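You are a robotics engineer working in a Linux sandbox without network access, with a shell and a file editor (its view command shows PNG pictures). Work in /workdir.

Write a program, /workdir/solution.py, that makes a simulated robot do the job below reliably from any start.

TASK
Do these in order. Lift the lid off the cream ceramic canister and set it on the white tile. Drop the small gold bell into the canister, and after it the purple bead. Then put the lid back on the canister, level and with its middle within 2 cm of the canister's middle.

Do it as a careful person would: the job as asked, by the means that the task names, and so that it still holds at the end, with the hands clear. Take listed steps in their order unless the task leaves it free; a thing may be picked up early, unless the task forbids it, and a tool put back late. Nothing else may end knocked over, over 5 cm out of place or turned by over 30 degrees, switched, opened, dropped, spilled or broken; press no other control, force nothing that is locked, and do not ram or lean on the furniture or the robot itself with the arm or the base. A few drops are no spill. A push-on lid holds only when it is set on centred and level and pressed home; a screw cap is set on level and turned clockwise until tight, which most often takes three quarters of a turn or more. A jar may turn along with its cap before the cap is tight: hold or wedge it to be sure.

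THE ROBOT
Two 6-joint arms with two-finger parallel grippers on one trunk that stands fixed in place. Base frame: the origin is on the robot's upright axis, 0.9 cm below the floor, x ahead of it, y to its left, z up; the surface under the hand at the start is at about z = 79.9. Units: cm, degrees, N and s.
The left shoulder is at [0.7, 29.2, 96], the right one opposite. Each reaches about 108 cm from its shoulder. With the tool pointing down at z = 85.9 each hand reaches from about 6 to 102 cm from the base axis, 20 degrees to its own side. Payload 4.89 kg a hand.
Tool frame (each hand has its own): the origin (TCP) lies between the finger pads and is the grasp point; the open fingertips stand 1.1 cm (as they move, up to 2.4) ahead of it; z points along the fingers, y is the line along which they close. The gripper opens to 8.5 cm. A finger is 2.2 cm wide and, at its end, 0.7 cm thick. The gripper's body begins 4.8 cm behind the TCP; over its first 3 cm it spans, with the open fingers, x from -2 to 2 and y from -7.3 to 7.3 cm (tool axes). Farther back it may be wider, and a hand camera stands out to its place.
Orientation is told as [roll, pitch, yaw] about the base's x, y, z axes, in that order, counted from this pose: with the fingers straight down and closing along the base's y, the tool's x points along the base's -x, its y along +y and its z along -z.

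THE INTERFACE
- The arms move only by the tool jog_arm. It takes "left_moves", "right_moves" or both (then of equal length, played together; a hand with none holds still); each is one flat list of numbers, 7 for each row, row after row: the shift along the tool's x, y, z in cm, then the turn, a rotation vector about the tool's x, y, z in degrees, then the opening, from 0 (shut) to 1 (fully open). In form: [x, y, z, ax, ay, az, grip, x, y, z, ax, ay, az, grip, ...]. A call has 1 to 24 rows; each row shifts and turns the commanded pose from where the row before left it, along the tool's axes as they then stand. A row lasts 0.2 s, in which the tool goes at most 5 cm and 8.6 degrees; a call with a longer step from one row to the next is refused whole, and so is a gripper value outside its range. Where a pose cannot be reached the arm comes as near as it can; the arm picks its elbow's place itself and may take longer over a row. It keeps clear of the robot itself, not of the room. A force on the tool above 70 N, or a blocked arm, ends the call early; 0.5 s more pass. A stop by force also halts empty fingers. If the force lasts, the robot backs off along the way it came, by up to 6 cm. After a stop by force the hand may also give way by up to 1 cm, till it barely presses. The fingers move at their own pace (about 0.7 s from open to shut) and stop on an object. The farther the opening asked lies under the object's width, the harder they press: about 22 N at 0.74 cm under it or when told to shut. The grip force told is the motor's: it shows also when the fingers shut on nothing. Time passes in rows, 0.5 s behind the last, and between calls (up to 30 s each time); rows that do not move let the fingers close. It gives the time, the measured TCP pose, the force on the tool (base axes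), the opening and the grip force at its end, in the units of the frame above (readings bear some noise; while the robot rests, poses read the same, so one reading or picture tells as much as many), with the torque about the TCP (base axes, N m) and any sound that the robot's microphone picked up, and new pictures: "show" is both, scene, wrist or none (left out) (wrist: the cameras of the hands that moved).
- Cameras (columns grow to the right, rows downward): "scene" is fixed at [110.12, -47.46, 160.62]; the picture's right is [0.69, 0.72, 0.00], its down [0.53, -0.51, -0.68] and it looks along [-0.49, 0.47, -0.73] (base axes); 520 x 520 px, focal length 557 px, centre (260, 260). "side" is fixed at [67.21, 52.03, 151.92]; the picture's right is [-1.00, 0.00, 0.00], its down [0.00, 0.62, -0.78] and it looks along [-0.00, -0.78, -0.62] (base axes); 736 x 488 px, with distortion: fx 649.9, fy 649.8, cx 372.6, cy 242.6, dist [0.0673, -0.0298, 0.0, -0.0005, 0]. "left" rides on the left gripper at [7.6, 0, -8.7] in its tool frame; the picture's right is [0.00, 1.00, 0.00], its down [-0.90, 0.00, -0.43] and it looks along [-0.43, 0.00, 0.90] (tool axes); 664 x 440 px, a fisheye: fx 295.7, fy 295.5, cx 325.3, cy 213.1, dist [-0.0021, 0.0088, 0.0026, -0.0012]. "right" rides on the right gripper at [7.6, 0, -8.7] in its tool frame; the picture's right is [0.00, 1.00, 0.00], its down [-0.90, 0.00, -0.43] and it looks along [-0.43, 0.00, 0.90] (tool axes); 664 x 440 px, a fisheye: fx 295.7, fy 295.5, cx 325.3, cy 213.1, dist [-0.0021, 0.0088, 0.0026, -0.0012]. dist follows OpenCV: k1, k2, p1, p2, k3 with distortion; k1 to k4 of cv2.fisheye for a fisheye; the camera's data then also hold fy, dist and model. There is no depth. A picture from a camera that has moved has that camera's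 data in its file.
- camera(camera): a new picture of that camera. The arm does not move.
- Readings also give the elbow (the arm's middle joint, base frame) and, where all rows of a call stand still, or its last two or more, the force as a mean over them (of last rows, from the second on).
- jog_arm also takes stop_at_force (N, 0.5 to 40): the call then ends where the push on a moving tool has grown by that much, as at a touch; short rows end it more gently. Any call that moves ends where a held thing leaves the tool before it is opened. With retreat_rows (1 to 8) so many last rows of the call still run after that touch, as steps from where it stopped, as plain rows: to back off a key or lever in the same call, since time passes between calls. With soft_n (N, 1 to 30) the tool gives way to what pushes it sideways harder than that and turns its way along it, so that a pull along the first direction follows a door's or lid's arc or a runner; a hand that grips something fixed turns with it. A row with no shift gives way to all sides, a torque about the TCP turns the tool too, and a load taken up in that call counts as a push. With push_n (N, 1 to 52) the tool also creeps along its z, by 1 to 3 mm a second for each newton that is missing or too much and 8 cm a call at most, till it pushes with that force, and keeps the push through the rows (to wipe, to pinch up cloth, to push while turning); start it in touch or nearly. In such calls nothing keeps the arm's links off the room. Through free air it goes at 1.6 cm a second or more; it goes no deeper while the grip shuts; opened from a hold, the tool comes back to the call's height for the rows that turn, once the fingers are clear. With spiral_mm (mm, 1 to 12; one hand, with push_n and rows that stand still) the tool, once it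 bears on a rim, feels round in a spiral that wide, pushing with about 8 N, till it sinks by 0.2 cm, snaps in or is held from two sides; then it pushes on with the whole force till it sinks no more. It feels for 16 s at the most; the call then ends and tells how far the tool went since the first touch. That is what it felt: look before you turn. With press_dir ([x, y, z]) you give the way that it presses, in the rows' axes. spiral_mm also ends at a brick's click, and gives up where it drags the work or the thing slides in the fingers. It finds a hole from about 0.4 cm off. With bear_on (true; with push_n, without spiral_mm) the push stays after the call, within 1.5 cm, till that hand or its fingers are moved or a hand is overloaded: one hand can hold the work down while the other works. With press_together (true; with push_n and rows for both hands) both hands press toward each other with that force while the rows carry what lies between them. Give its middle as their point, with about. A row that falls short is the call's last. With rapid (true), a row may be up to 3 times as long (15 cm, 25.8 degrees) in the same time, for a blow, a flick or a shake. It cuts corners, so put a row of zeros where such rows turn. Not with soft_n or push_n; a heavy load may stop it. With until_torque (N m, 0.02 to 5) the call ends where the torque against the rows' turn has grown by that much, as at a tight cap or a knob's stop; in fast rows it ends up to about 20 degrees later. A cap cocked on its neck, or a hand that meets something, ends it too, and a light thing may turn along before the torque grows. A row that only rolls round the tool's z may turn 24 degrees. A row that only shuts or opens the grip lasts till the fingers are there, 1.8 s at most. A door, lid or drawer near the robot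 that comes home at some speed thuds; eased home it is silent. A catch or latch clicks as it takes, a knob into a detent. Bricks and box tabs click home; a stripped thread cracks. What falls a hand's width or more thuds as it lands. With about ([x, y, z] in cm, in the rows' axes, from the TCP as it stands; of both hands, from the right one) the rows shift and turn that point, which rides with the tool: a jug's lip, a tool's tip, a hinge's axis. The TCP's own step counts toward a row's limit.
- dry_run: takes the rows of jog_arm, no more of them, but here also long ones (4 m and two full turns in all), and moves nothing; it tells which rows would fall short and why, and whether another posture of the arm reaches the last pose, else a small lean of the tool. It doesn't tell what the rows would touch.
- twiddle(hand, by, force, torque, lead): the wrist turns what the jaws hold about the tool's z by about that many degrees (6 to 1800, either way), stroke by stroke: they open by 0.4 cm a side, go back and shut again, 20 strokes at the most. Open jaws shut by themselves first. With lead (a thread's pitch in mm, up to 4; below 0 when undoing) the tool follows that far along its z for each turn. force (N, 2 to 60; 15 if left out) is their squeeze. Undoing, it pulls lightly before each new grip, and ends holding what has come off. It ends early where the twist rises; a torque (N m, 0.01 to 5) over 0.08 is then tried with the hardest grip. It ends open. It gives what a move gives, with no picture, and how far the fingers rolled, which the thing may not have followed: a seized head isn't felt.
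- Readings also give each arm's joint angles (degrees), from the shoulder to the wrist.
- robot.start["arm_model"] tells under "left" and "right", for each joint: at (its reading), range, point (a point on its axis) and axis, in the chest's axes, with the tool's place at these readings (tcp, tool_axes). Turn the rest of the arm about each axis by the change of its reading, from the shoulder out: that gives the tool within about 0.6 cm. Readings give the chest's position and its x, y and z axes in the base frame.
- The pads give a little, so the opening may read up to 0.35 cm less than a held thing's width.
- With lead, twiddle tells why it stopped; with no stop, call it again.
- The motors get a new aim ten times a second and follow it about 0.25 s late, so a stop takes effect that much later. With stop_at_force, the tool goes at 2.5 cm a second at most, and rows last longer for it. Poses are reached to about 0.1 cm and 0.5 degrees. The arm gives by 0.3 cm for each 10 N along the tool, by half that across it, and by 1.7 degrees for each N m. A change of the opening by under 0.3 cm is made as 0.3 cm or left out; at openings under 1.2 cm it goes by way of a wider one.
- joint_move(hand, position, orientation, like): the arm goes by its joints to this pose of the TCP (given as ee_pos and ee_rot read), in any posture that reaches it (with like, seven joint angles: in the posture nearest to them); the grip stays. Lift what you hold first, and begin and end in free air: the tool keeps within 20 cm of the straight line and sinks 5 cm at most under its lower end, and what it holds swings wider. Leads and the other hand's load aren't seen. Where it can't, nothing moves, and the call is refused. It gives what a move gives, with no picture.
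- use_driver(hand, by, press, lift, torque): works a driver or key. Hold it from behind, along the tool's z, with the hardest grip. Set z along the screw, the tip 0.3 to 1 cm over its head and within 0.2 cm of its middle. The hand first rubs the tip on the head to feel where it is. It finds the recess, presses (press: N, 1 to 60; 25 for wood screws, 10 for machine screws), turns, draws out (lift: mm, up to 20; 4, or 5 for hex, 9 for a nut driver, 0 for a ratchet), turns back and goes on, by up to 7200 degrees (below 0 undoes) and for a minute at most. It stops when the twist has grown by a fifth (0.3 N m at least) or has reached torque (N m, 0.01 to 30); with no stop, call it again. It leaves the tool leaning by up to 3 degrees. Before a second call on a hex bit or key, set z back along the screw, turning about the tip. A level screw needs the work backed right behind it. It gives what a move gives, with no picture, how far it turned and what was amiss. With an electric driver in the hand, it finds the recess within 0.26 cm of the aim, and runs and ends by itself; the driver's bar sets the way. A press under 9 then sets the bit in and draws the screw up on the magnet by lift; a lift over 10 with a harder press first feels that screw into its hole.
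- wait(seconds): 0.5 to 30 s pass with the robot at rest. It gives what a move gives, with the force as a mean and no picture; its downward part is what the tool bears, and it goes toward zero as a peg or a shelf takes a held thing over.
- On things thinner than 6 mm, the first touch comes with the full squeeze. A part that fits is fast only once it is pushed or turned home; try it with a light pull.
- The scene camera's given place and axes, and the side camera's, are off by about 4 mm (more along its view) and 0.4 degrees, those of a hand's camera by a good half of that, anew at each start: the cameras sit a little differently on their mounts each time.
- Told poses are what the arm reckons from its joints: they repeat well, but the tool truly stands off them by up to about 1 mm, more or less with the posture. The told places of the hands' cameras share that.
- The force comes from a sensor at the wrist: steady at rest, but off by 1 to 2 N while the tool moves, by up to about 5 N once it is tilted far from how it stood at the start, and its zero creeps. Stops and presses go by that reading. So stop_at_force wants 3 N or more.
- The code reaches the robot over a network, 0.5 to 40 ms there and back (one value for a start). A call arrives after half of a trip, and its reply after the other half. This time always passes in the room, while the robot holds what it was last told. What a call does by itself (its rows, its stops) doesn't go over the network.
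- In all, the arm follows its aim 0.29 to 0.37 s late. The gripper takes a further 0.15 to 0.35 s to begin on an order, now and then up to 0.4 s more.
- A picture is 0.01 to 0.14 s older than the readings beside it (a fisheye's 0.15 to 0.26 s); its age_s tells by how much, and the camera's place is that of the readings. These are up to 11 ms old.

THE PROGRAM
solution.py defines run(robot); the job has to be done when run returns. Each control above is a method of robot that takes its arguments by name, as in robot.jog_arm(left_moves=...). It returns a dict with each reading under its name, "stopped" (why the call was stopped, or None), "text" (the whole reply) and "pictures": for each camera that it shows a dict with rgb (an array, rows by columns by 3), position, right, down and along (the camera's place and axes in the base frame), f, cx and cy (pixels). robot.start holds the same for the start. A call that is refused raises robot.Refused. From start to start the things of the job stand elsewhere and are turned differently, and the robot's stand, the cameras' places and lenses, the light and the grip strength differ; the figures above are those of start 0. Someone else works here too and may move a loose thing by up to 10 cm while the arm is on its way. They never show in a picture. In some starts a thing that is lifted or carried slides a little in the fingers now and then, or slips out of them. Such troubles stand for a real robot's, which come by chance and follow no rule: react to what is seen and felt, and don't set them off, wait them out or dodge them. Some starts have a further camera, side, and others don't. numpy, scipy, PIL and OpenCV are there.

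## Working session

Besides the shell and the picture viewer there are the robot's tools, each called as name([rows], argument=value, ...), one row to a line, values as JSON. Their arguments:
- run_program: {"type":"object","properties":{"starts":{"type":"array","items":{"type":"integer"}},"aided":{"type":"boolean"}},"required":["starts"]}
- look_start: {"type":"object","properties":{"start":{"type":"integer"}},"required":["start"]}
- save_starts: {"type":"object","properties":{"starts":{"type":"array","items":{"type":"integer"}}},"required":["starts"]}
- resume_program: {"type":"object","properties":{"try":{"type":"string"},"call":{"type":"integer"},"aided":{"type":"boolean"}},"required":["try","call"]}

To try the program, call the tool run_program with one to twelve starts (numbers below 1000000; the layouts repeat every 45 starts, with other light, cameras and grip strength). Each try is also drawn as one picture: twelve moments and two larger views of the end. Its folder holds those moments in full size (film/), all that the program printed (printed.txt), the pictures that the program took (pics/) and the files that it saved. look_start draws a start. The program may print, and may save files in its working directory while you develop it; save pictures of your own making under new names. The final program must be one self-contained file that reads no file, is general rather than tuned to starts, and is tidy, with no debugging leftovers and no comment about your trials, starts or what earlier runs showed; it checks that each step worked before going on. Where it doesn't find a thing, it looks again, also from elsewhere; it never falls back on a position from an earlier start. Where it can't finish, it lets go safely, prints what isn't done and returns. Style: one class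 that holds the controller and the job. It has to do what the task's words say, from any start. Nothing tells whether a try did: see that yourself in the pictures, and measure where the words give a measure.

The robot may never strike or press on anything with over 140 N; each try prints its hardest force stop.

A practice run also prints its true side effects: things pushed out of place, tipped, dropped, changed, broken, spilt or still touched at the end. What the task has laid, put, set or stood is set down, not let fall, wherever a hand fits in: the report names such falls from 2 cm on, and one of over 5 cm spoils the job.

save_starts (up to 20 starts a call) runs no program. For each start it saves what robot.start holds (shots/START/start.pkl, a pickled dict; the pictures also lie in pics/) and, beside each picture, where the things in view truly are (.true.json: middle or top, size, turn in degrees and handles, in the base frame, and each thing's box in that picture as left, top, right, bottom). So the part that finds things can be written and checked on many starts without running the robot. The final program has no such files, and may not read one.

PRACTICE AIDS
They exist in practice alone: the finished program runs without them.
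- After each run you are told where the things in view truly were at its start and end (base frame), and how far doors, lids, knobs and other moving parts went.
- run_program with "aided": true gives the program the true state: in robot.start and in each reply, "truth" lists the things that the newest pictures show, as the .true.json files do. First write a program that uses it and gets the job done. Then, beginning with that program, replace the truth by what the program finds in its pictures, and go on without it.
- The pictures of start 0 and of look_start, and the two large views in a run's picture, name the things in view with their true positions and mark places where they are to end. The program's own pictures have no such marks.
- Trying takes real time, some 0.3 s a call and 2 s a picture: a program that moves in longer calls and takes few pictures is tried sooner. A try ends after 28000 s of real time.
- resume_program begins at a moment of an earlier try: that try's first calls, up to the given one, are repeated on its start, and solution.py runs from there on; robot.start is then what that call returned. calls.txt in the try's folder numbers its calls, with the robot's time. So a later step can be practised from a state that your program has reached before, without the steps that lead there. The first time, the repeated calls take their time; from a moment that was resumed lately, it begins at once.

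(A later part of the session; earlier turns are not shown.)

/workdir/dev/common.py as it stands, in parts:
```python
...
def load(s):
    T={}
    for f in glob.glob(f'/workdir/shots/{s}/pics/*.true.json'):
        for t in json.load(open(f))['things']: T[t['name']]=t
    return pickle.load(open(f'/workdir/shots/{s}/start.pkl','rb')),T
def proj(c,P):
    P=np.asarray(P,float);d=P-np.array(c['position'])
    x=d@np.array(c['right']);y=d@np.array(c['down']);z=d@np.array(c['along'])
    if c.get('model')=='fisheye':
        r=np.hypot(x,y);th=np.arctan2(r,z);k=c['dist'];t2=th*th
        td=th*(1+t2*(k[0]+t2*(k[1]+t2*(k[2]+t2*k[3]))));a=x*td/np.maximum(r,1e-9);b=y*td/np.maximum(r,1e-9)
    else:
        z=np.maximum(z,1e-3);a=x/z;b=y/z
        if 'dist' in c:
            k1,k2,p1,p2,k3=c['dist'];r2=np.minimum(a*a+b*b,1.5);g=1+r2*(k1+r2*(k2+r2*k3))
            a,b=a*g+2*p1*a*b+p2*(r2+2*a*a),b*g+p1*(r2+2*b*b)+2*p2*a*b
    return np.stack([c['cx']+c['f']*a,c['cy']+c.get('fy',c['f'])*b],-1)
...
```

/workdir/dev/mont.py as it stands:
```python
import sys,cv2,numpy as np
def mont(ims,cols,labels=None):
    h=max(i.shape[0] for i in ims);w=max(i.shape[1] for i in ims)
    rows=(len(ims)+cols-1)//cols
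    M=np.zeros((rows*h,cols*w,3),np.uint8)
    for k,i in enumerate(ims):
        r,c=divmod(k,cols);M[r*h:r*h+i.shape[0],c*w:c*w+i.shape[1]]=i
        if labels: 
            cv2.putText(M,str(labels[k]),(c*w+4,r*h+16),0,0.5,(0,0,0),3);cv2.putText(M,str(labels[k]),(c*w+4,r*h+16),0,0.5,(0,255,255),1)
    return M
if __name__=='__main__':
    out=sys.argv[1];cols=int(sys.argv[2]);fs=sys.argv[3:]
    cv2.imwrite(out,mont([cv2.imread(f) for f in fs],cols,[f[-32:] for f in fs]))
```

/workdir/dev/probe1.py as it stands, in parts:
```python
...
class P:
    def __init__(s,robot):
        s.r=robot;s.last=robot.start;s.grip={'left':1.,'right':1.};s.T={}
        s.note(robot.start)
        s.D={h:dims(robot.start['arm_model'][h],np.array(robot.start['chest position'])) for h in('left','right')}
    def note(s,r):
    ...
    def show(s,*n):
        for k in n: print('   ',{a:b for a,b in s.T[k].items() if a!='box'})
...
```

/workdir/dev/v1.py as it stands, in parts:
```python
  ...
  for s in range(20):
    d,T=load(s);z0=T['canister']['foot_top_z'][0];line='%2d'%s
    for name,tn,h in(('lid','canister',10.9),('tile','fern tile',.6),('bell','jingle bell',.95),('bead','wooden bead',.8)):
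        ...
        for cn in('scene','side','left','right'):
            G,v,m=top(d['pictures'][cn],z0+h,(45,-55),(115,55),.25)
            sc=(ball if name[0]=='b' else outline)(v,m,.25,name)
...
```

View /workdir/dev/m1.png

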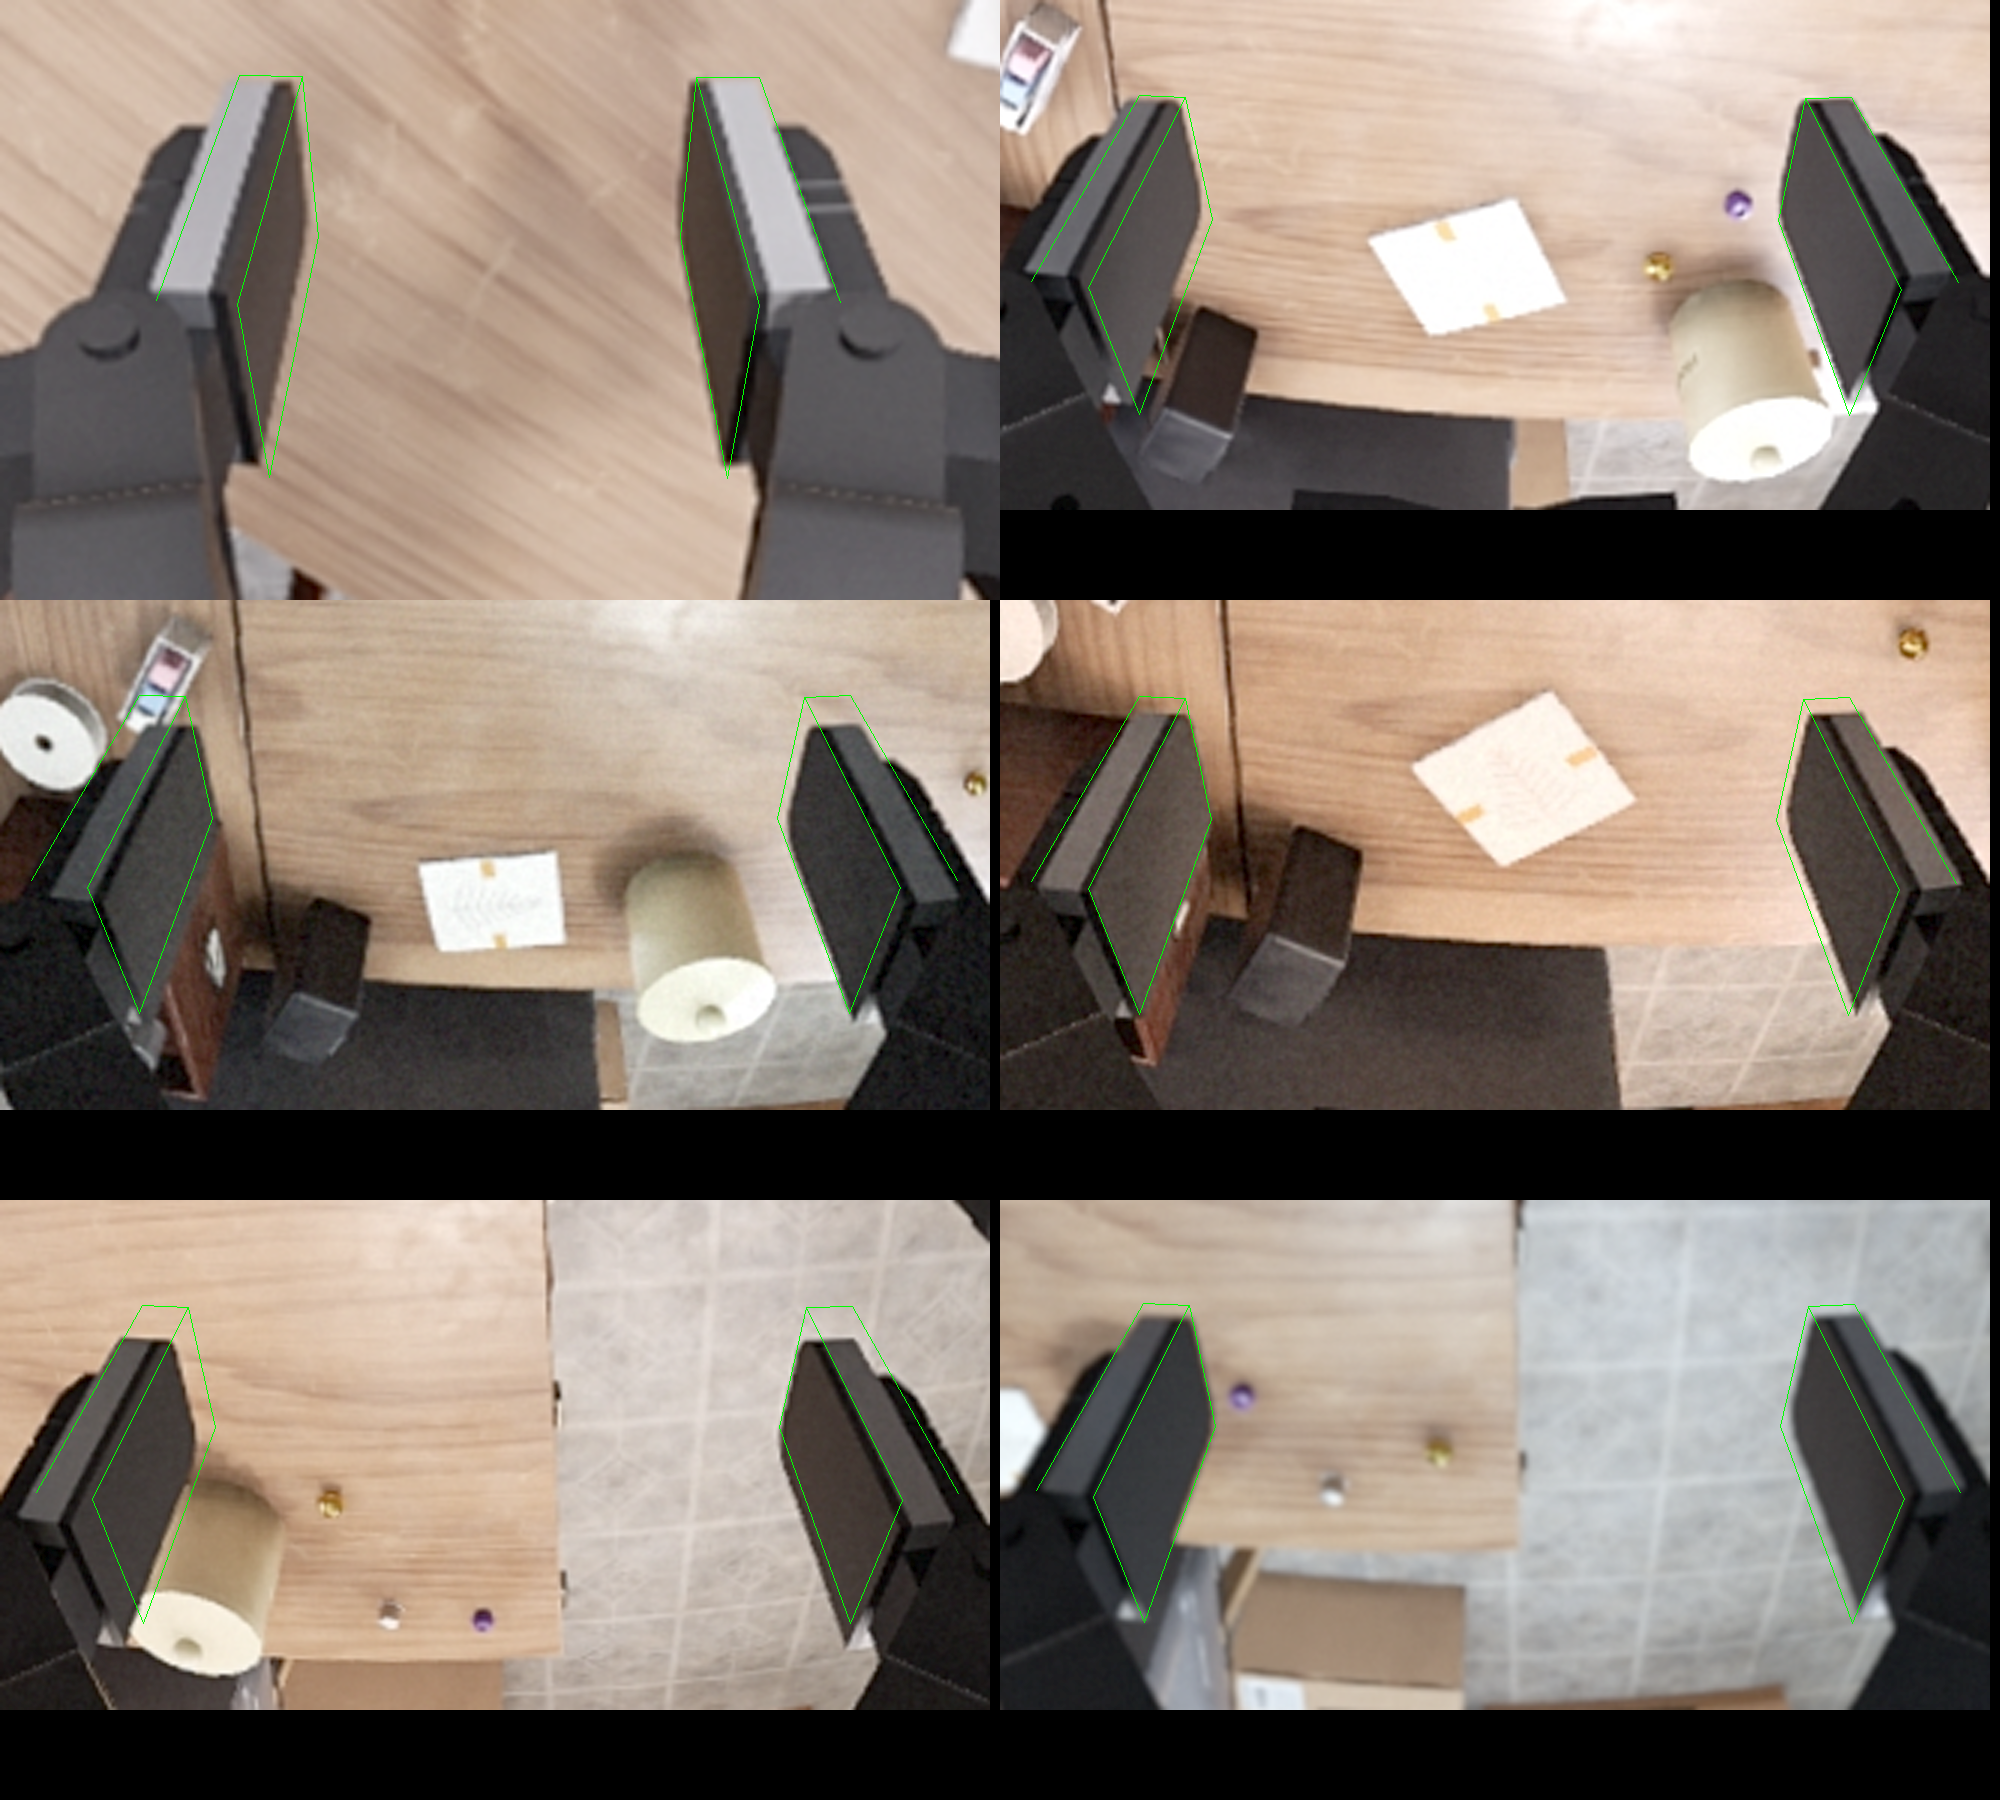

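```bash
cd /workdir && cat > dev/job.py <<'E'
"""Open the canister, drop in the bell and then the bead, and close it again.

Lengths are in cm and angles in degrees, in the base frame unless said otherwise.
A pose is [x, y, z, heading, tilt]: the TCP, the compass direction of the side that
bears the hand camera, and how far the fingers lean that way. The jaws always close
along a level line. Leaning outward adds reach and lets the camera look straight down.
"""
import itertools

import cv2
import numpy as np
from scipy.optimize import least_squares
from scipy.spatial.transform import Rotation

HANDS = ("left", "right")
UP = np.array([0.0, 0.0, 1.0, 0.0, 0.0])

# The things. The lid's heights count from its foot, the plug that sits in the rim.
RIM_RADIUS, RIM_HEIGHT, WALL = 4.65, 10.0, 0.5
LID_RADIUS, LID_PLUG, LID_EDGE, LID_DOME = 4.75, 0.5, 1.4, 2.0
KNOB_RADIUS, KNOB_MIDDLE = 1.1, 3.05
TILE_HALF, TILE_HEIGHT = 5.0, 0.6
BALL_RADIUS = 0.95
BALL_MIDDLE = {"bell": 0.95, "bead": 0.8}

# The hand.
FULL_WIDTH, PAD_HALF, PAD_LENGTH, PAD_THICKNESS = 8.5, 1.1, 3.75, 0.75
PAD_GAP = 0.12          # left under the fingertips when they close
KNOB_OPENING = 4.2
BALL_OPENINGS = (3.9, 3.0)

# The space in front of the robot that is searched.
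AREA_MIDDLE, AREA_HALF = (80.0, 0.0), (35.0, 55.0)
TABLE_HEIGHTS = np.arange(76.0, 83.1, 1.0)

# The least evidence that one close picture has to give for a thing.
SEEN = {"canister": 0.55, "lid": 0.5, "tile": 0.5, "bell": 0.4, "bead": 0.4}
ATTEMPTS = 6


class CanisterJob:
    """Controller and job. A step that goes wrong raises RuntimeError and is tried anew."""

    def __init__(self, robot):
        self.robot = robot
        self.reading = robot.start
        self.arms = {hand: self.measure_arm(hand) for hand in HANDS}
        self.opening = {hand: FULL_WIDTH for hand in HANDS}
        self.mount_error = {hand: np.zeros(3) for hand in HANDS}
        self.cameras = list(robot.start["pictures"])
        self.table = None       # height of the table top
        self.at = {}            # where each thing was last seen (x, y)
        self.lid_foot = RIM_HEIGHT - LID_PLUG       # above the table
        self.tile_yaw = 0.0
        self.trinkets = []      # small things on the table that the fingers must miss
        self.inside = []        # what has been seen lying in the canister
        self.way_out = {}       # per hand: the poses that lead back up into free air
        self.held = {}          # per hand: the name of what it holds

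    # ------------------------------------------------------------------ geometry

    @staticmethod
    def axes(pose):
        """The tool's axes as matrix columns; works on arrays of poses too."""
        heading, tilt = np.radians(pose[..., 3]), np.radians(pose[..., 4])
        ahead = np.stack([np.cos(heading), np.sin(heading), 0 * heading], -1)
        cos, sin = np.cos(tilt)[..., None], np.sin(tilt)[..., None]
        x, z = cos * ahead + sin * UP[:3], sin * ahead - cos * UP[:3]
        return np.stack([x, np.cross(z, x), z], -1)

    @staticmethod
    def fingertip(width):
        """How far the fingertips stand ahead of the TCP: they swing on a linkage."""
        return np.sqrt(5.715 ** 2 - (width / 2 - 0.55) ** 2) - 3.27

    def hand_blocks(self, width):
        """The gripper as tapered blocks: two faces (x0, x1, y0, y1, z) each, in tool axes."""
        y, z = width / 2, self.fingertip(width)
        pad = (-PAD_HALF, PAD_HALF, y, y + PAD_THICKNESS)
        half = np.array([
            [(*pad, z), (*pad, z - PAD_LENGTH)],
            [(-0.8, 0.8, y + 0.7, y + 1.4, z - 0.3), (-1.4, 1.4, y + 0.2, y + 3.1, z - 4.6)],
            [(-2.0, 2.0, y + 0.1, y + 3.1, z - 4.0), (-2.0, 2.0, 0.7, 6.9, -6.8)],
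            [(-2.0, 2.0, 0.7, 6.9, -6.8), (-2.0, 2.0, 0.7, 6.0, -9.3)],
            [(-1.5, 1.5, 0.0, 3.0, -4.8), (-3.0, 3.0, 0.0, 3.0, -8.0)],
            [(-6.0, -3.0, 0.0, 2.2, -7.9), (-6.0, -3.0, 0.0, 2.2, -12.0)]])
        blocks = []
        for front, back in [*half, *(half * [1, 1, -1, -1, 1])]:
            a, b, c = np.mgrid[0:1:3j, 0:1:4j, 0:1:6j].reshape(3, -1)
            x0, x1, y0, y1, depth = (front + c[:, None] * (back - front)).T
            blocks.append(np.stack([x0 + a * (x1 - x0), y0 + b * (y1 - y0), depth], -1))
        return blocks

    def lowest_point(self, tilt, width):
        """How far the lowest corner of the fingers lies under the TCP."""
        tilt = np.radians(tilt)
        return self.fingertip(width) * np.cos(tilt) + PAD_HALF * abs(np.sin(tilt))

    def pinch_pose(self, place, ground, middle, heading, tilt):
        """The pose whose pads close on a ball with its middle that high over the ground."""
        cos, sin = np.cos(np.radians(tilt)), np.sin(np.radians(tilt))
        rise = PAD_GAP + self.lowest_point(tilt, 2 * BALL_RADIUS) - middle
        across = -0.8 * sin
        ahead = (across + rise * sin) / cos
        return np.array([place[0] - ahead * np.cos(np.radians(heading)),
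                         place[1] - ahead * np.sin(np.radians(heading)),
                         ground + middle + rise, heading, tilt])

    @staticmethod
    def shifted(pose, by):
        return pose + np.pad(by, (0, 5 - len(by)))

    @staticmethod
    def at_height(pose, z):
        return pose + (z - pose[2]) * UP

    # ------------------------------------------------------------------ arm model

    def measure_arm(self, hand):
        """The arm's base and link lengths, from the model that the robot gives."""
        model = self.robot.start["arm_model"][hand]
        point, axis = np.array(model["point"]), np.array(model["axis"])
        return {"base": point[0] + self.robot.start["chest position"],
                "side": np.sign(point[0, 1]),
                "upper": np.linalg.norm(np.cross(point[3] - point[1], axis[1])),
                "fore": np.linalg.norm(np.cross(point[4] - point[3], axis[1])),
                "offset": abs((point[5] - point[0]) @ axis[1]),
                "wrist": abs((point[6] - point[5]) @ axis[5]),
                "hand": abs((model["tcp"] - point[5]) @ axis[6]),
                "roll": model["range"][6][1]}

    def posture(self, hand, poses):
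        """Inverse kinematics: the arm's bearing, spare reach, spare roll and wrist joints."""
        arm, axes = self.arms[hand], self.axes(poses)
        knuckle = poses[..., :3] - arm["hand"] * axes[..., 2]
        dx, dy, _ = np.moveaxis(knuckle - arm["base"], -1, 0)
        bearing = np.arctan2(dy, dx) + arm["side"] * np.arcsin(arm["offset"] / np.hypot(dx, dy))
        leftward = np.stack([-np.sin(bearing), np.cos(bearing), 0 * bearing], -1)
        link = np.cross(axes[..., 2], leftward)
        link /= np.linalg.norm(link, axis=-1, keepdims=True)
        bend = knuckle - arm["wrist"] * link
        wrist = bend + arm["side"] * arm["offset"] * leftward
        roll = np.degrees(np.arccos(np.clip(-(link * axes[..., 0]).sum(-1), -1, 1)))
        return {"bearing": np.degrees(bearing),
                "reach": arm["upper"] + arm["fore"] - np.linalg.norm(wrist - arm["base"], axis=-1),
                "roll": arm["roll"] - roll,
                "joints": np.stack([knuckle, (knuckle + bend) / 2, bend, (bend + wrist) / 2, wrist,
                                    wrist + 0.1 * (arm["base"] - wrist)], -2)}

    def reaches(self, hand, poses, spare=0.0):
        """Whether the arm gets to all these poses, with some cm of reach to spare."""
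        posture = self.posture(hand, np.asarray(poses))
        return np.all(posture["reach"] > 0.3 + spare) and np.all(posture["roll"] > 1 + 3 * spare)

    def obstacles(self, without=None):
        """Upright tubes (x, y, radius, half of the wall, top); a radius of 0 makes a post."""
        tubes = [(*self.at["canister"], RIM_RADIUS - WALL / 2, WALL / 2 + 0.1, RIM_HEIGHT)]
        if without != "lid":
            tubes.append((*self.at["lid"], 0, LID_RADIUS, self.lid_foot + LID_DOME))
            tubes.append((*self.at["lid"], 0, KNOB_RADIUS,
                          self.lid_foot + KNOB_MIDDLE + KNOB_RADIUS))
        if without in BALL_MIDDLE:
            tubes += [(*place, 0, BALL_RADIUS, 2.2) for place in self.trinkets
                      if np.linalg.norm(place - self.at[without]) > 1.5]
            if not self.on_tile(self.at[without]):
                tubes.append((*self.at["tile"], 0, TILE_HALF, TILE_HEIGHT))
                for angle in np.radians(self.tile_yaw + np.arange(45, 360, 90)):
                    corner = self.at["tile"] + 5.2 * np.array([np.cos(angle), np.sin(angle)])
                    tubes.append((*corner, 0, 1.8, TILE_HEIGHT))
        return np.array(tubes) + [0, 0, 0, 0, self.table]

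    def on_tile(self, place):
        turn = Rotation.from_euler("z", -self.tile_yaw, degrees=True)
        return np.abs(turn.apply([*(place - self.at["tile"]), 0])).max() < TILE_HALF

    def clearance(self, hand, poses, width, tubes):
        """The least distance of hand, camera and wrist from the tubes, and of the last two
        from the table."""
        poses = np.atleast_2d(poses)
        bulk = [(8.2, 0, -10.0, 2.3), (5.0, 0, -11.5, 1.5)]
        bulk += [(0, 0, z, 4.2) for z in (-10.5, -13.5, -16.5, -19.5)]
        balls = np.vstack([bulk, np.pad(np.vstack(self.hand_blocks(width)), ((0, 0), (0, 1)))])
        points = poses[:, None, :3] + balls[:, :3] @ self.axes(poses).transpose(0, 2, 1)
        joints = self.posture(hand, poses)["joints"]
        points = np.concatenate([joints, points], 1)
        radii = np.concatenate([np.full(joints.shape[1], 6.0), balls[:, 3]])
        least = (points[..., 2] - radii - self.table)[:, radii > 0].min()
        for x, y, radius, wall, top in tubes:
            aside = abs(np.hypot(points[..., 0] - x, points[..., 1] - y) - radius) - wall
            over = points[..., 2] - top
            gap = np.where((aside > 0) & (over > 0), np.hypot(aside, over), np.maximum(aside, over))
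            least = min(least, (gap - radii).min())
        return least

    # ------------------------------------------------------------------ motion

    def tool_frame(self, hand):
        turn = Rotation.from_euler("xyz", self.reading[hand + "_ee_rot"], degrees=True)
        return np.array(self.reading[hand + "_ee_pos"]), turn.as_matrix() * [-1, 1, -1]

    def pose(self, hand):
        position, axes = self.tool_frame(hand)
        return np.array([*position, np.degrees(np.arctan2(axes[0, 1], -axes[1, 1])),
                         np.degrees(np.arctan2(axes[2, 0], -axes[2, 2]))])

    def width(self, hand):
        return self.reading[hand + "_width"]

    def path(self, hand, corners, step):
        """The poses along straight lines, turning the way that the wrist's range allows."""
        corners = np.array(corners)
        bearing = self.posture(hand, corners)["bearing"]
        corners[:, 3] = bearing + (corners[:, 3] - bearing) % 360
        poses = []
        for a, b in zip(corners, corners[1:]):
            count = max(np.linalg.norm((b - a)[:3]) / step, np.linalg.norm((b - a)[3:]) / 7.5, 1)
            poses.extend(np.linspace(a, b, int(np.ceil(count)) + 1)[1:])
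        return np.array(poses)

    def move(self, hand, *corners, step=3.0, **options):
        """Go along straight lines through the poses; False if the arm was stopped on the way."""
        position, axes = self.tool_frame(hand)
        rows = []
        for pose in self.path(hand, [self.pose(hand), *corners], step):
            turn = Rotation.from_matrix(axes.T @ self.axes(pose)).as_rotvec(degrees=True)
            rows.append([*(pose[:3] - position) @ axes, *turn, self.opening[hand] / FULL_WIDTH])
            position, axes = pose[:3], self.axes(pose)
        for first in range(0, len(rows), 24):
            moves = {hand + "_moves": np.ravel(rows[first:first + 24]).tolist()}
            self.reading = self.robot.jog_arm(**moves, **options)
            if self.reading["stopped"]:
                return False
        return True

    def go(self, hand, *corners, **options):
        """A move that has to arrive, with whatever the hand holds."""
        if not self.reaches(hand, corners):
            raise RuntimeError(f"the place is out of the {hand} arm's reach")
        arrived = self.move(hand, *corners, **options)
        self.check_hold(hand)
        if not arrived or np.linalg.norm((self.pose(hand) - corners[-1])[:3]) > 1.0:
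            raise RuntimeError(f"the {hand} arm fell short: {self.reading['stopped']}")

    def grip(self, hand, opening):
        self.opening[hand] = opening
        self.reading = self.robot.jog_arm(**{hand + "_moves": [0] * 6 + [opening / FULL_WIDTH]})

    def check_hold(self, hand):
        if hand in self.held and self.width(hand) < 0.8:
            raise RuntimeError(f"the {self.held[hand]} is not in the fingers")

    def touch_down(self, hand, pose, above, below):
        """Feel downward for a touch that is due at the pose; how far over it the touch came."""
        if self.move(hand, pose + above * UP, step=0.5, stop_at_force=6):
            self.move(hand, pose - below * UP, step=0.1, stop_at_force=4)
        self.check_hold(hand)
        if not self.reading["stopped"]:
            raise RuntimeError("nothing was felt where a touch was due")
        return self.pose(hand)[2] - pose[2]

    def cruise_height(self):
        """The TCP's height at which the fingers pass over everything of the job."""
        return self.table + max(RIM_HEIGHT, self.lid_foot + KNOB_MIDDLE + KNOB_RADIUS) + 5.0

    def rest_pose(self, hand, like):
        """Upright beside the work, with the wrist rolled about as in the given pose."""
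        rest = np.array([50.0, 34.0 * self.arms[hand]["side"], self.table + 33.0, 0.0, 0.0])
        roll = np.clip((like[3] - self.posture(hand, like)["bearing"]) % 360, 15, 345)
        rest[3] = self.posture(hand, rest)["bearing"] + roll
        return rest

    def park(self, hand):
        rest = self.rest_pose(hand, self.pose(hand))
        if np.linalg.norm((rest - self.pose(hand))[:3]) > 2.0:
            self.go(hand, rest, step=4.5)

    def travel(self, hand, goal):
        """Cross free air to a pose over the work, with the other arm out of the way."""
        self.park(HANDS[1 - HANDS.index(hand)])
        here = self.pose(hand)
        for route in ([goal],
                      [np.r_[here[:3], goal[3:]], goal],
                      [np.r_[goal[:3], here[3:]], goal],
                      [self.rest_pose(hand, here), self.rest_pose(hand, goal), goal]):
            poses = self.path(hand, [here, *route], 3.0)
            if (self.reaches(hand, poses)
                    and self.clearance(hand, poses, self.width(hand), self.obstacles()) > 1.0):
                return self.go(hand, *route, step=2.5 if hand in self.held else 4.0)
        raise RuntimeError(f"the {hand} arm has no free way")

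    def withdraw(self, hand):
        """Go back up the way the hand came down."""
        if hand in self.way_out:
            self.go(hand, *self.way_out[hand], step=2.0)
            del self.way_out[hand]

    # ------------------------------------------------------------------ cameras

    @staticmethod
    def project(picture, points):
        """The pixels (column, row) at which the points show."""
        offset = points - picture["position"]
        x, y, z = (offset @ picture[axis] for axis in ("right", "down", "along"))
        if picture.get("model") == "fisheye":
            aside = np.maximum(np.hypot(x, y), 1e-9)
            angle = np.minimum(np.arctan2(aside, z), 1.5)
            scale = angle * np.polyval([*picture["dist"][::-1], 1], angle ** 2) / aside
            u, v = x * scale, y * scale
        else:
            k1, k2, p1, p2, k3 = picture.get("dist", np.zeros(5))
            a, b = np.clip([x, y] / np.maximum(z, 1e-3), -3, 3)
            r2 = np.minimum(a * a + b * b, 1.0)
            scale = np.polyval([k3, k2, k1, 1], r2)
            u = a * scale + 2 * p1 * a * b + p2 * (r2 + 2 * a * a)
            v = b * scale + 2 * p2 * a * b + p1 * (r2 + 2 * b * b)
        return np.stack([picture["cx"] + picture["f"] * u,
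                         picture["cy"] + picture.get("fy", picture["f"]) * v], -1)

    def sample(self, picture, layer, points):
        """The values of a layer of the picture at a two-dimensional array of points."""
        pixels = self.project(picture, points).astype(np.float32)
        return cv2.remap(layer, pixels, None, cv2.INTER_LINEAR, borderMode=cv2.BORDER_REPLICATE)

    def calibrate(self, hand, picture):
        """Find how far the hand camera sits off its told place, by the fingers' outline."""
        position, axes = self.tool_frame(hand)
        y, z = self.width(hand) / 2, self.fingertip(self.width(hand))
        outline = np.array([(PAD_HALF, y + PAD_THICKNESS, z - 0.9), (PAD_HALF, y + PAD_THICKNESS, z),
                            (PAD_HALF, y, z), (-PAD_HALF, y, z), (-PAD_HALF, y, z - PAD_LENGTH)])
        points, normals = [], []
        for side in (1, -1):
            corners = position + (outline * [1, side, 1]) @ axes.T
            for a, b in zip(corners, corners[1:]):
                normal = side * np.cross(a - picture["position"], b - a)
                points.extend(np.linspace(a, b, 12)[2:-2])
                normals.extend([0.05 * normal / np.linalg.norm(normal)] * 8)
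        points, normals = np.array(points), np.array(normals)
        red = picture["rgb"][..., 0].astype(np.float32)
        error = np.zeros(3)
        for spacing, blur in ((0.1, 1.5), (0.02, 0.8)):
            trials = error + spacing * np.mgrid[-9:10, -9:10, -9:10].reshape(3, -1).T
            edge = points - (trials @ axes.T)[:, None]
            layer = cv2.GaussianBlur(red, (0, 0), blur)
            contrast = (self.sample(picture, layer, edge + normals)
                        - self.sample(picture, layer, edge - normals))
            merit = np.tanh(contrast / 60).mean(1) - 0.05 * (trials ** 2).sum(1)
            error = trials[merit.argmax()]
        self.mount_error[hand] = error

    def prepare(self, camera, picture):
        """The picture with its camera's true place and a mask of what the hand leaves clear."""
        picture = dict(picture, rgb=picture["rgb"].astype(np.float32))
        clear = np.zeros(picture["rgb"].shape[:2], np.float32)
        clear[2:-2, 2:-2] = 1
        if camera in HANDS:
            position, axes = self.tool_frame(camera)
            picture["position"] = picture["position"] + axes @ self.mount_error[camera]
            for block in self.hand_blocks(self.width(camera)):
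                pixels = self.project(picture, position + block @ axes.T)
                cv2.fillConvexPoly(clear, cv2.convexHull(pixels.round().astype(np.int32)), 0)
        picture["clear"] = cv2.erode(clear, np.ones((5, 5)))
        return picture

    def look(self, camera):
        return self.prepare(camera, self.robot.camera(camera=camera)["pictures"][camera])

    # ------------------------------------------------------------------ finding things

    @staticmethod
    def plane(middle, half, z, cell):
        """A level grid of points."""
        x, y = (np.arange(-h, h + cell / 2, cell) + m
                for m, h in zip(middle, np.broadcast_to(half, 2)))
        return np.stack(np.meshgrid(x, y, [z], indexing="ij"), -1)[:, :, 0]

    @staticmethod
    def ring_mean(layer, inner, outer, cell):
        count = int(outer / cell) + 1
        radius = cell * np.hypot(*np.mgrid[-count:count + 1, -count:count + 1])
        kernel = ((radius >= inner) & (radius <= outer)).astype(np.float32)
        return cv2.filter2D(layer, -1, kernel / kernel.sum())

    @staticmethod
    def creaminess(rgb):
        """Higher on the cream glaze than on wood, floor or the white tile."""
        return 3 * rgb[..., 1] - rgb[..., 0] - rgb[..., 2]

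    def outline_height(self, name):
        """The height of the edge or the middle by which a thing is found."""
        heights = {"canister": RIM_HEIGHT, "lid": self.lid_foot + LID_EDGE, "tile": TILE_HEIGHT}
        return self.table + {**heights, **BALL_MIDDLE}[name]

    def outline_evidence(self, name, view, clear, cell):
        """For each cell and turn: how much of the thing's bright outline shows around it."""
        pale = cv2.GaussianBlur(view[..., 2] if name == "tile" else self.creaminess(view), (0, 0), 1)
        slope = np.array(np.gradient(pale))
        slope *= clear / np.sqrt((slope ** 2).sum(0) + 5.0 ** 2)
        count = int(1.5 * TILE_HALF / cell)
        x, y = cell * np.mgrid[-count:count + 1, -count:count + 1]
        if name == "tile":
            shapes = [np.maximum(abs(x * np.cos(a) + y * np.sin(a)), abs(y * np.cos(a) - x * np.sin(a)))
                      - TILE_HALF for a in np.radians(np.arange(0, 90, 5))]
        else:
            shapes = [np.hypot(x, y) - (LID_RADIUS if name == "lid" else RIM_RADIUS)]
        maps = []
        for distance in shapes:
            kernel = np.array(np.gradient(np.clip(0.5 - distance / cell, 0, 1)), np.float32)
            kernel /= np.hypot(*kernel).sum()
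            match = sum(cv2.filter2D(s, -1, k) for s, k in zip(slope, kernel))
            maps.append(match / np.maximum(cv2.filter2D(clear, -1, np.hypot(*kernel)), 0.65))
        return np.array(maps)

    def ball_evidence(self, name, view, clear, cell):
        """For each cell: how well a patch of the ball's colour and size lies on it."""
        logs = np.log(cv2.GaussianBlur(view, (0, 0), 0.08 / cell) + 12)
        red, green, blue = np.moveaxis(logs, -1, 0)
        if name == "bead":
            colour = np.minimum(blue - green - 0.1, 2.5 * (red - green)) / 0.3
        else:
            yellow = green - blue - abs(red - green - 0.1)
            ground = (clear > 0) & (red - blue > 0.2)
            if not ground.any():
                return 0 * clear
            colour = np.minimum(yellow - np.median(yellow[ground]) - 0.08,
                                np.median(blue[ground]) - blue) / 0.2
        colour = np.clip(colour, 0, 1) * clear
        return (self.ring_mean(colour, 0, BALL_RADIUS, cell)
                - 1.5 * self.ring_mean(colour, 1.5, 2.2, cell))

    def evidence(self, name, picture, grid):
        """Maps from 0 to 1 of how much the picture speaks for the thing at the grid's points."""
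        view = self.sample(picture, picture["rgb"], grid)
        clear = np.floor(self.sample(picture, picture["clear"], grid) + 0.01)
        cell = grid[1, 0, 0] - grid[0, 0, 0]
        if name in BALL_MIDDLE:
            return self.ball_evidence(name, view, clear, cell)[None]
        return self.outline_evidence(name, view, cv2.erode(clear, np.ones((3, 3))), cell)

    def spot(self, name, pictures, z):
        """The place in the whole area on which the pictures agree best, and their evidence."""
        grid = self.plane(AREA_MIDDLE, AREA_HALF, z, 0.25)
        slack = cv2.getStructuringElement(cv2.MORPH_ELLIPSE, (7, 7))
        maps = [cv2.dilate(self.evidence(name, picture, grid).max(0), slack) for picture in pictures]
        total = cv2.GaussianBlur((np.maximum(maps, 0) ** 3).sum(0), (0, 0), 1.5)
        best = np.unravel_index(total.argmax(), total.shape)
        return grid[best][:2], total[best]

    def spot_near(self, name, picture, place, within, z):
        """The best place within some cm of a given one, its evidence and the thing's turn."""
        grid = self.plane(place, within + 8.0, z, 0.1 if name in BALL_MIDDLE else 0.2)
        maps = self.evidence(name, picture, grid)
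        maps *= np.linalg.norm(grid[..., :2] - place, axis=-1) <= within
        turn, *best = np.unravel_index(maps.argmax(), maps.shape)
        return grid[tuple(best)][:2], maps.max(), 90.0 * turn / len(maps)

    def fit_circle(self, picture, place, z, radius):
        """The middle (x, y, z) of a level round edge; its size in the picture gives the z."""
        angles = np.radians(np.arange(0, 360, 3))
        spokes = np.stack([np.cos(angles), np.sin(angles), 0 * angles], -1)
        radii = radius + np.arange(-0.7, 0.7, 0.02)
        points = np.array([*place, z]) + spokes[:, None] * radii[:, None]
        pale = self.creaminess(self.sample(picture, picture["rgb"], points))
        fall = -np.gradient(cv2.GaussianBlur(pale, (0, 0), sigmaX=3, sigmaY=0.6), axis=1)
        usable = self.sample(picture, picture["clear"], points).min(1) > 0.99
        usable &= fall.max(1) > 1.0
        edge = points[np.arange(len(angles)), fall.argmax(1), :2][usable]
        if len(edge) < 30:
            return np.array([*place, z])
        x, y, size = least_squares(lambda c: np.linalg.norm(edge - c[:2], axis=1) - c[2],
                                   [*place, radius], loss="cauchy", f_scale=0.06).x
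        return picture["position"] + ([x, y, z] - picture["position"]) * radius / size

    def see(self, name, picture, within=12.0):
        """Note where a close picture shows the thing; how far it is from where it was thought."""
        z = self.outline_height(name)
        place, evidence, turn = self.spot_near(name, picture, self.at[name], within, z)
        if evidence < SEEN[name]:
            raise RuntimeError(f"the {name} is not where it was")
        if name == "tile":
            self.tile_yaw = turn
        elif name not in BALL_MIDDLE:
            place = self.fit_circle(picture, place, z, LID_RADIUS if name == "lid" else RIM_RADIUS)[:2]
        moved, self.at[name] = np.linalg.norm(place - self.at[name]), place
        return moved

    def see_trinkets(self, picture, place):
        """Note the small things near a place: whatever stands out from the wood around it."""
        cell = 0.1
        grid = self.plane(place, 12.0, self.table + 1.0, cell)
        logs = np.log(cv2.GaussianBlur(self.sample(picture, picture["rgb"], grid), (0, 0), 1) + 12)
        clear = self.sample(picture, picture["clear"], grid) > 0.99
        warmth = logs[..., 0] - logs[..., 2]
        odd = np.clip(abs(warmth - np.median(warmth[clear])) / 0.15 - 0.5, 0, 1) * clear
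        merit = self.ring_mean(odd, 0, 0.8, cell) - self.ring_mean(odd, 1.3, 1.9, cell)
        self.trinkets = [old for old in self.trinkets if not self.shows(picture, old)]
        while merit.max() > 0.4:
            found = grid[np.unravel_index(merit.argmax(), merit.shape)][:2]
            self.trinkets.append(found)
            merit[np.linalg.norm(grid[..., :2] - found, axis=-1) < 1.6] = 0

    def shows(self, picture, place):
        """Whether the hand leaves this place of the table in view."""
        return self.sample(picture, picture["clear"], self.plane(place, 1, self.table + 1, 1)).min() > 0.99

    def lookouts(self):
        """Take the hands to one viewpoint over the work after another; yields their pictures."""
        middle = self.at.get("canister", np.array(AREA_MIDDLE))
        for offset in ((-3, 14), (-3, -14), (0, 0), (-20, 10), (-20, -15)):
            place = middle + offset
            hand = HANDS[int(place[1] < 0)]
            poses = [np.array([*place, self.table + 22.0, heading, tilt])
                     for _, heading, tilt in self.leans(hand, place, 30)]
            pose = next((pose for pose in poses if self.reaches(hand, pose, 0.5)), None)
            if pose is not None:
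                self.opening[hand] = FULL_WIDTH
                self.travel(hand, pose)
                yield self.look(hand)

    def search(self, name, pictures, heights=None):
        """Find a thing anywhere, adding pictures from elsewhere if need be; gives its height."""
        heights = [self.outline_height(name)] if heights is None else heights
        for extra in itertools.chain([None], self.lookouts()):
            if extra is not None:
                pictures.append(extra)
            found = [self.spot(name, pictures, z) for z in heights]
            best = np.argmax([evidence for _, evidence in found])
            if found[best][1] > (0.25 if name in BALL_MIDDLE else 0.7):
                self.at[name] = found[best][0]
                return heights[best]
        raise RuntimeError(f"the {name} is nowhere to be seen")

    def survey(self):
        """Find the closed canister, the table's height and the tile."""
        pictures = []
        for camera, picture in self.robot.start["pictures"].items():
            if camera in HANDS:
                self.calibrate(camera, picture)
            pictures.append(self.prepare(camera, picture))
        self.table = TABLE_HEIGHTS.max()
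        edge = self.lid_foot + LID_EDGE
        self.table = self.search("lid", pictures, TABLE_HEIGHTS + edge) - edge
        self.at["canister"] = self.at["lid"]
        self.search("tile", pictures)

    # ------------------------------------------------------------------ planning

    def leans(self, hand, place, liked_tilt, any_way=False):
        """Ways (cost, heading, tilt) to hold the hand over a place, the handiest first."""
        arm = self.arms[hand]
        outward = np.degrees(np.arctan2(*(place - arm["base"][:2])[::-1]))
        turns = range(-175, 181, 5) if any_way else range(-60, 46, 5)
        tilts = np.arange(-15 if any_way else 20, 53, 2.5)
        return sorted((abs(tilt - liked_tilt) / 10 + abs(turn - 10) / 60, outward - arm["side"] * turn, tilt)
                      for turn in turns for tilt in tilts)

    def knob_pose(self, place, foot, heading, tilt):
        return self.pinch_pose(place, self.table + foot + LID_DOME, KNOB_MIDDLE - LID_DOME, heading, tilt)

    def plan_lid(self, goal, goal_foot):
        """The hand and the one lean with which it takes the lid and sets it down, still level."""
        ends = ((self.at["lid"], self.lid_foot), (self.at[goal], goal_foot))
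        options = []
        for hand in HANDS:
            farthest = max(ends, key=lambda end: np.linalg.norm(end[0] - self.arms[hand]["base"][:2]))
            options += [(*lean, hand) for lean in self.leans(hand, farthest[0], 22.5)]
        for spare in (1.5, 0.3):
            for _, heading, tilt, hand in sorted(options):
                poses = [self.knob_pose(*end, heading, tilt) for end in ends]
                poses = [self.at_height(pose, z) for pose in poses
                         for z in np.linspace(pose[2], self.table + 19.0, 5)]
                if (self.reaches(hand, poses, spare)
                        and self.clearance(hand, poses, KNOB_OPENING, self.obstacles("lid")) > 0.6):
                    return hand, heading, tilt
        raise RuntimeError(f"neither arm reaches both the lid and the {goal}")

    def plan_drop(self, hand, like=None):
        """The pose over the canister from which the hand lets a ball go, or None."""
        options = []
        for cost, heading, tilt in self.leans(hand, self.at["canister"], 22.5):
            pose = self.pinch_pose(self.at["canister"], 0, BALL_RADIUS, heading, tilt)
            options.append((cost, self.at_height(pose, self.cruise_height())))
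        if like is not None:
            options.sort(key=lambda option: option[0] + len(self.path(hand, [like, option[1]], 99)) / 8)
        return next((pose for _, pose in options if self.reaches(hand, pose, 1.0)), None)

    def plan_pick(self, name, hands):
        """The best (hand, opening, [pinch pose, pose close above, pose in free air])."""
        place, tubes = self.at[name], self.obstacles(name)
        ground = self.table + TILE_HEIGHT * self.on_tile(place)
        options = sorted((cost + extra, heading, tilt, hand) for hand, extra in hands.items()
                         if self.plan_drop(hand) is not None
                         for cost, heading, tilt in self.leans(hand, place, 17.5, any_way=True))
        best, least = None, np.inf
        for cost, heading, tilt, hand in options:
            if cost >= least:
                break
            pinch = self.pinch_pose(place, ground, BALL_MIDDLE[name], heading, tilt)
            if not self.reaches(hand, pinch, 0.5):
                continue
            rise = self.cruise_height() - pinch[2]
            along = self.axes(pinch)[:, 2]
            for narrow, opening in enumerate(BALL_OPENINGS):
                if self.clearance(hand, pinch, opening, tubes) < 0.15:
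                    continue
                for slant in (0.0, 0.5):
                    way = np.array([*(slant * along[:2] / along[2]), 1.0])
                    poses = [self.shifted(pinch, way * z) for z in (0, 1.5, 3, 5, 7, 9, rise)]
                    if not self.reaches(hand, poses, 0.5):
                        continue
                    gap = self.clearance(hand, poses, opening, tubes)
                    total = cost + 1.5 * narrow + 0.2 * slant + 6 * max(0, 1.3 - gap) ** 2
                    if gap > 0.15 and total < least:
                        best, least = (hand, opening, [pinch, poses[2], poses[-1]]), total
        if best is None:
            raise RuntimeError(f"no hand gets at the {name}")
        return best

    # ------------------------------------------------------------------ the lid

    def take_lid(self, hand, heading, tilt):
        """Grip the knob and lift the lid; gives the lid's middle as seen from the TCP."""
        def knob():
            return self.knob_pose(self.at["lid"], self.lid_foot, heading, tilt)

        self.travel(hand, self.at_height(knob(), self.table + 19.0))
        self.see("lid", self.look(hand))
        self.way_out[hand] = [self.at_height(knob(), self.table + 19.0)]
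        self.go(hand, *self.way_out[hand], knob() + 3.0 * UP, step=2.0)
        picture = self.look(hand)
        self.see("lid", picture, within=1.5)
        edge = self.fit_circle(picture, self.at["lid"], self.outline_height("lid"), LID_RADIUS)[2]
        error = edge - self.outline_height("lid")
        early = self.touch_down(hand, knob() + (error - 0.3) * UP, 0.7, 0.9)
        if early > 0.9:
            raise RuntimeError("the fingers met something above the lid")
        self.go(hand, self.pose(hand) + 0.35 * UP)
        if self.lid_foot > TILE_HEIGHT:
            self.table += self.pose(hand)[2] - knob()[2]
        if self.see("lid", self.look(hand), within=1.5) > 0.5:
            raise RuntimeError("the lid has shifted")
        self.grip(hand, 0.0)
        self.held[hand] = "lid"
        self.check_hold(hand)
        self.go(hand, self.pose(hand) + 1.5 * UP, step=0.5)
        self.go(hand, self.at_height(self.pose(hand), self.table + 17.0), step=2.0)

    def lid_in_hand(self, hand, picture):
        """Where the middle of the held lid's edge is, from the TCP; masks the lid out."""
        pose = self.pose(hand)
        edge = pose[:3] - self.knob_pose((0, 0), -self.table - LID_EDGE, *pose[3:])[:3]
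        place, evidence, _ = self.spot_near("lid", picture, edge[:2], 2.0, edge[2])
        edge = self.fit_circle(picture, place, edge[2], LID_RADIUS)
        angles = np.radians(np.arange(0, 360, 10))
        rim = edge + (LID_RADIUS + 0.3) * np.stack([np.cos(angles), np.sin(angles), 0 * angles], -1)
        cv2.fillPoly(picture["clear"], [self.project(picture, rim).round().astype(np.int32)], 0)
        return edge - pose[:3]

    def set_lid(self, hand, goal, foot):
        """Carry the held lid to the tile or the canister, set it down and let go."""
        def seat():
            edge = np.array([*self.at[goal], self.table + foot + LID_EDGE])
            return np.r_[edge - hang, lean]

        lean, height = self.pose(hand)[3:], self.pose(hand)[2]
        hang = self.lid_in_hand(hand, self.look(hand))
        self.way_out[hand] = [self.at_height(seat(), self.table + 19.0)]
        self.go(hand, self.at_height(seat(), height), step=2.0)
        self.go(hand, seat() + 2.5 * UP, step=2.0)
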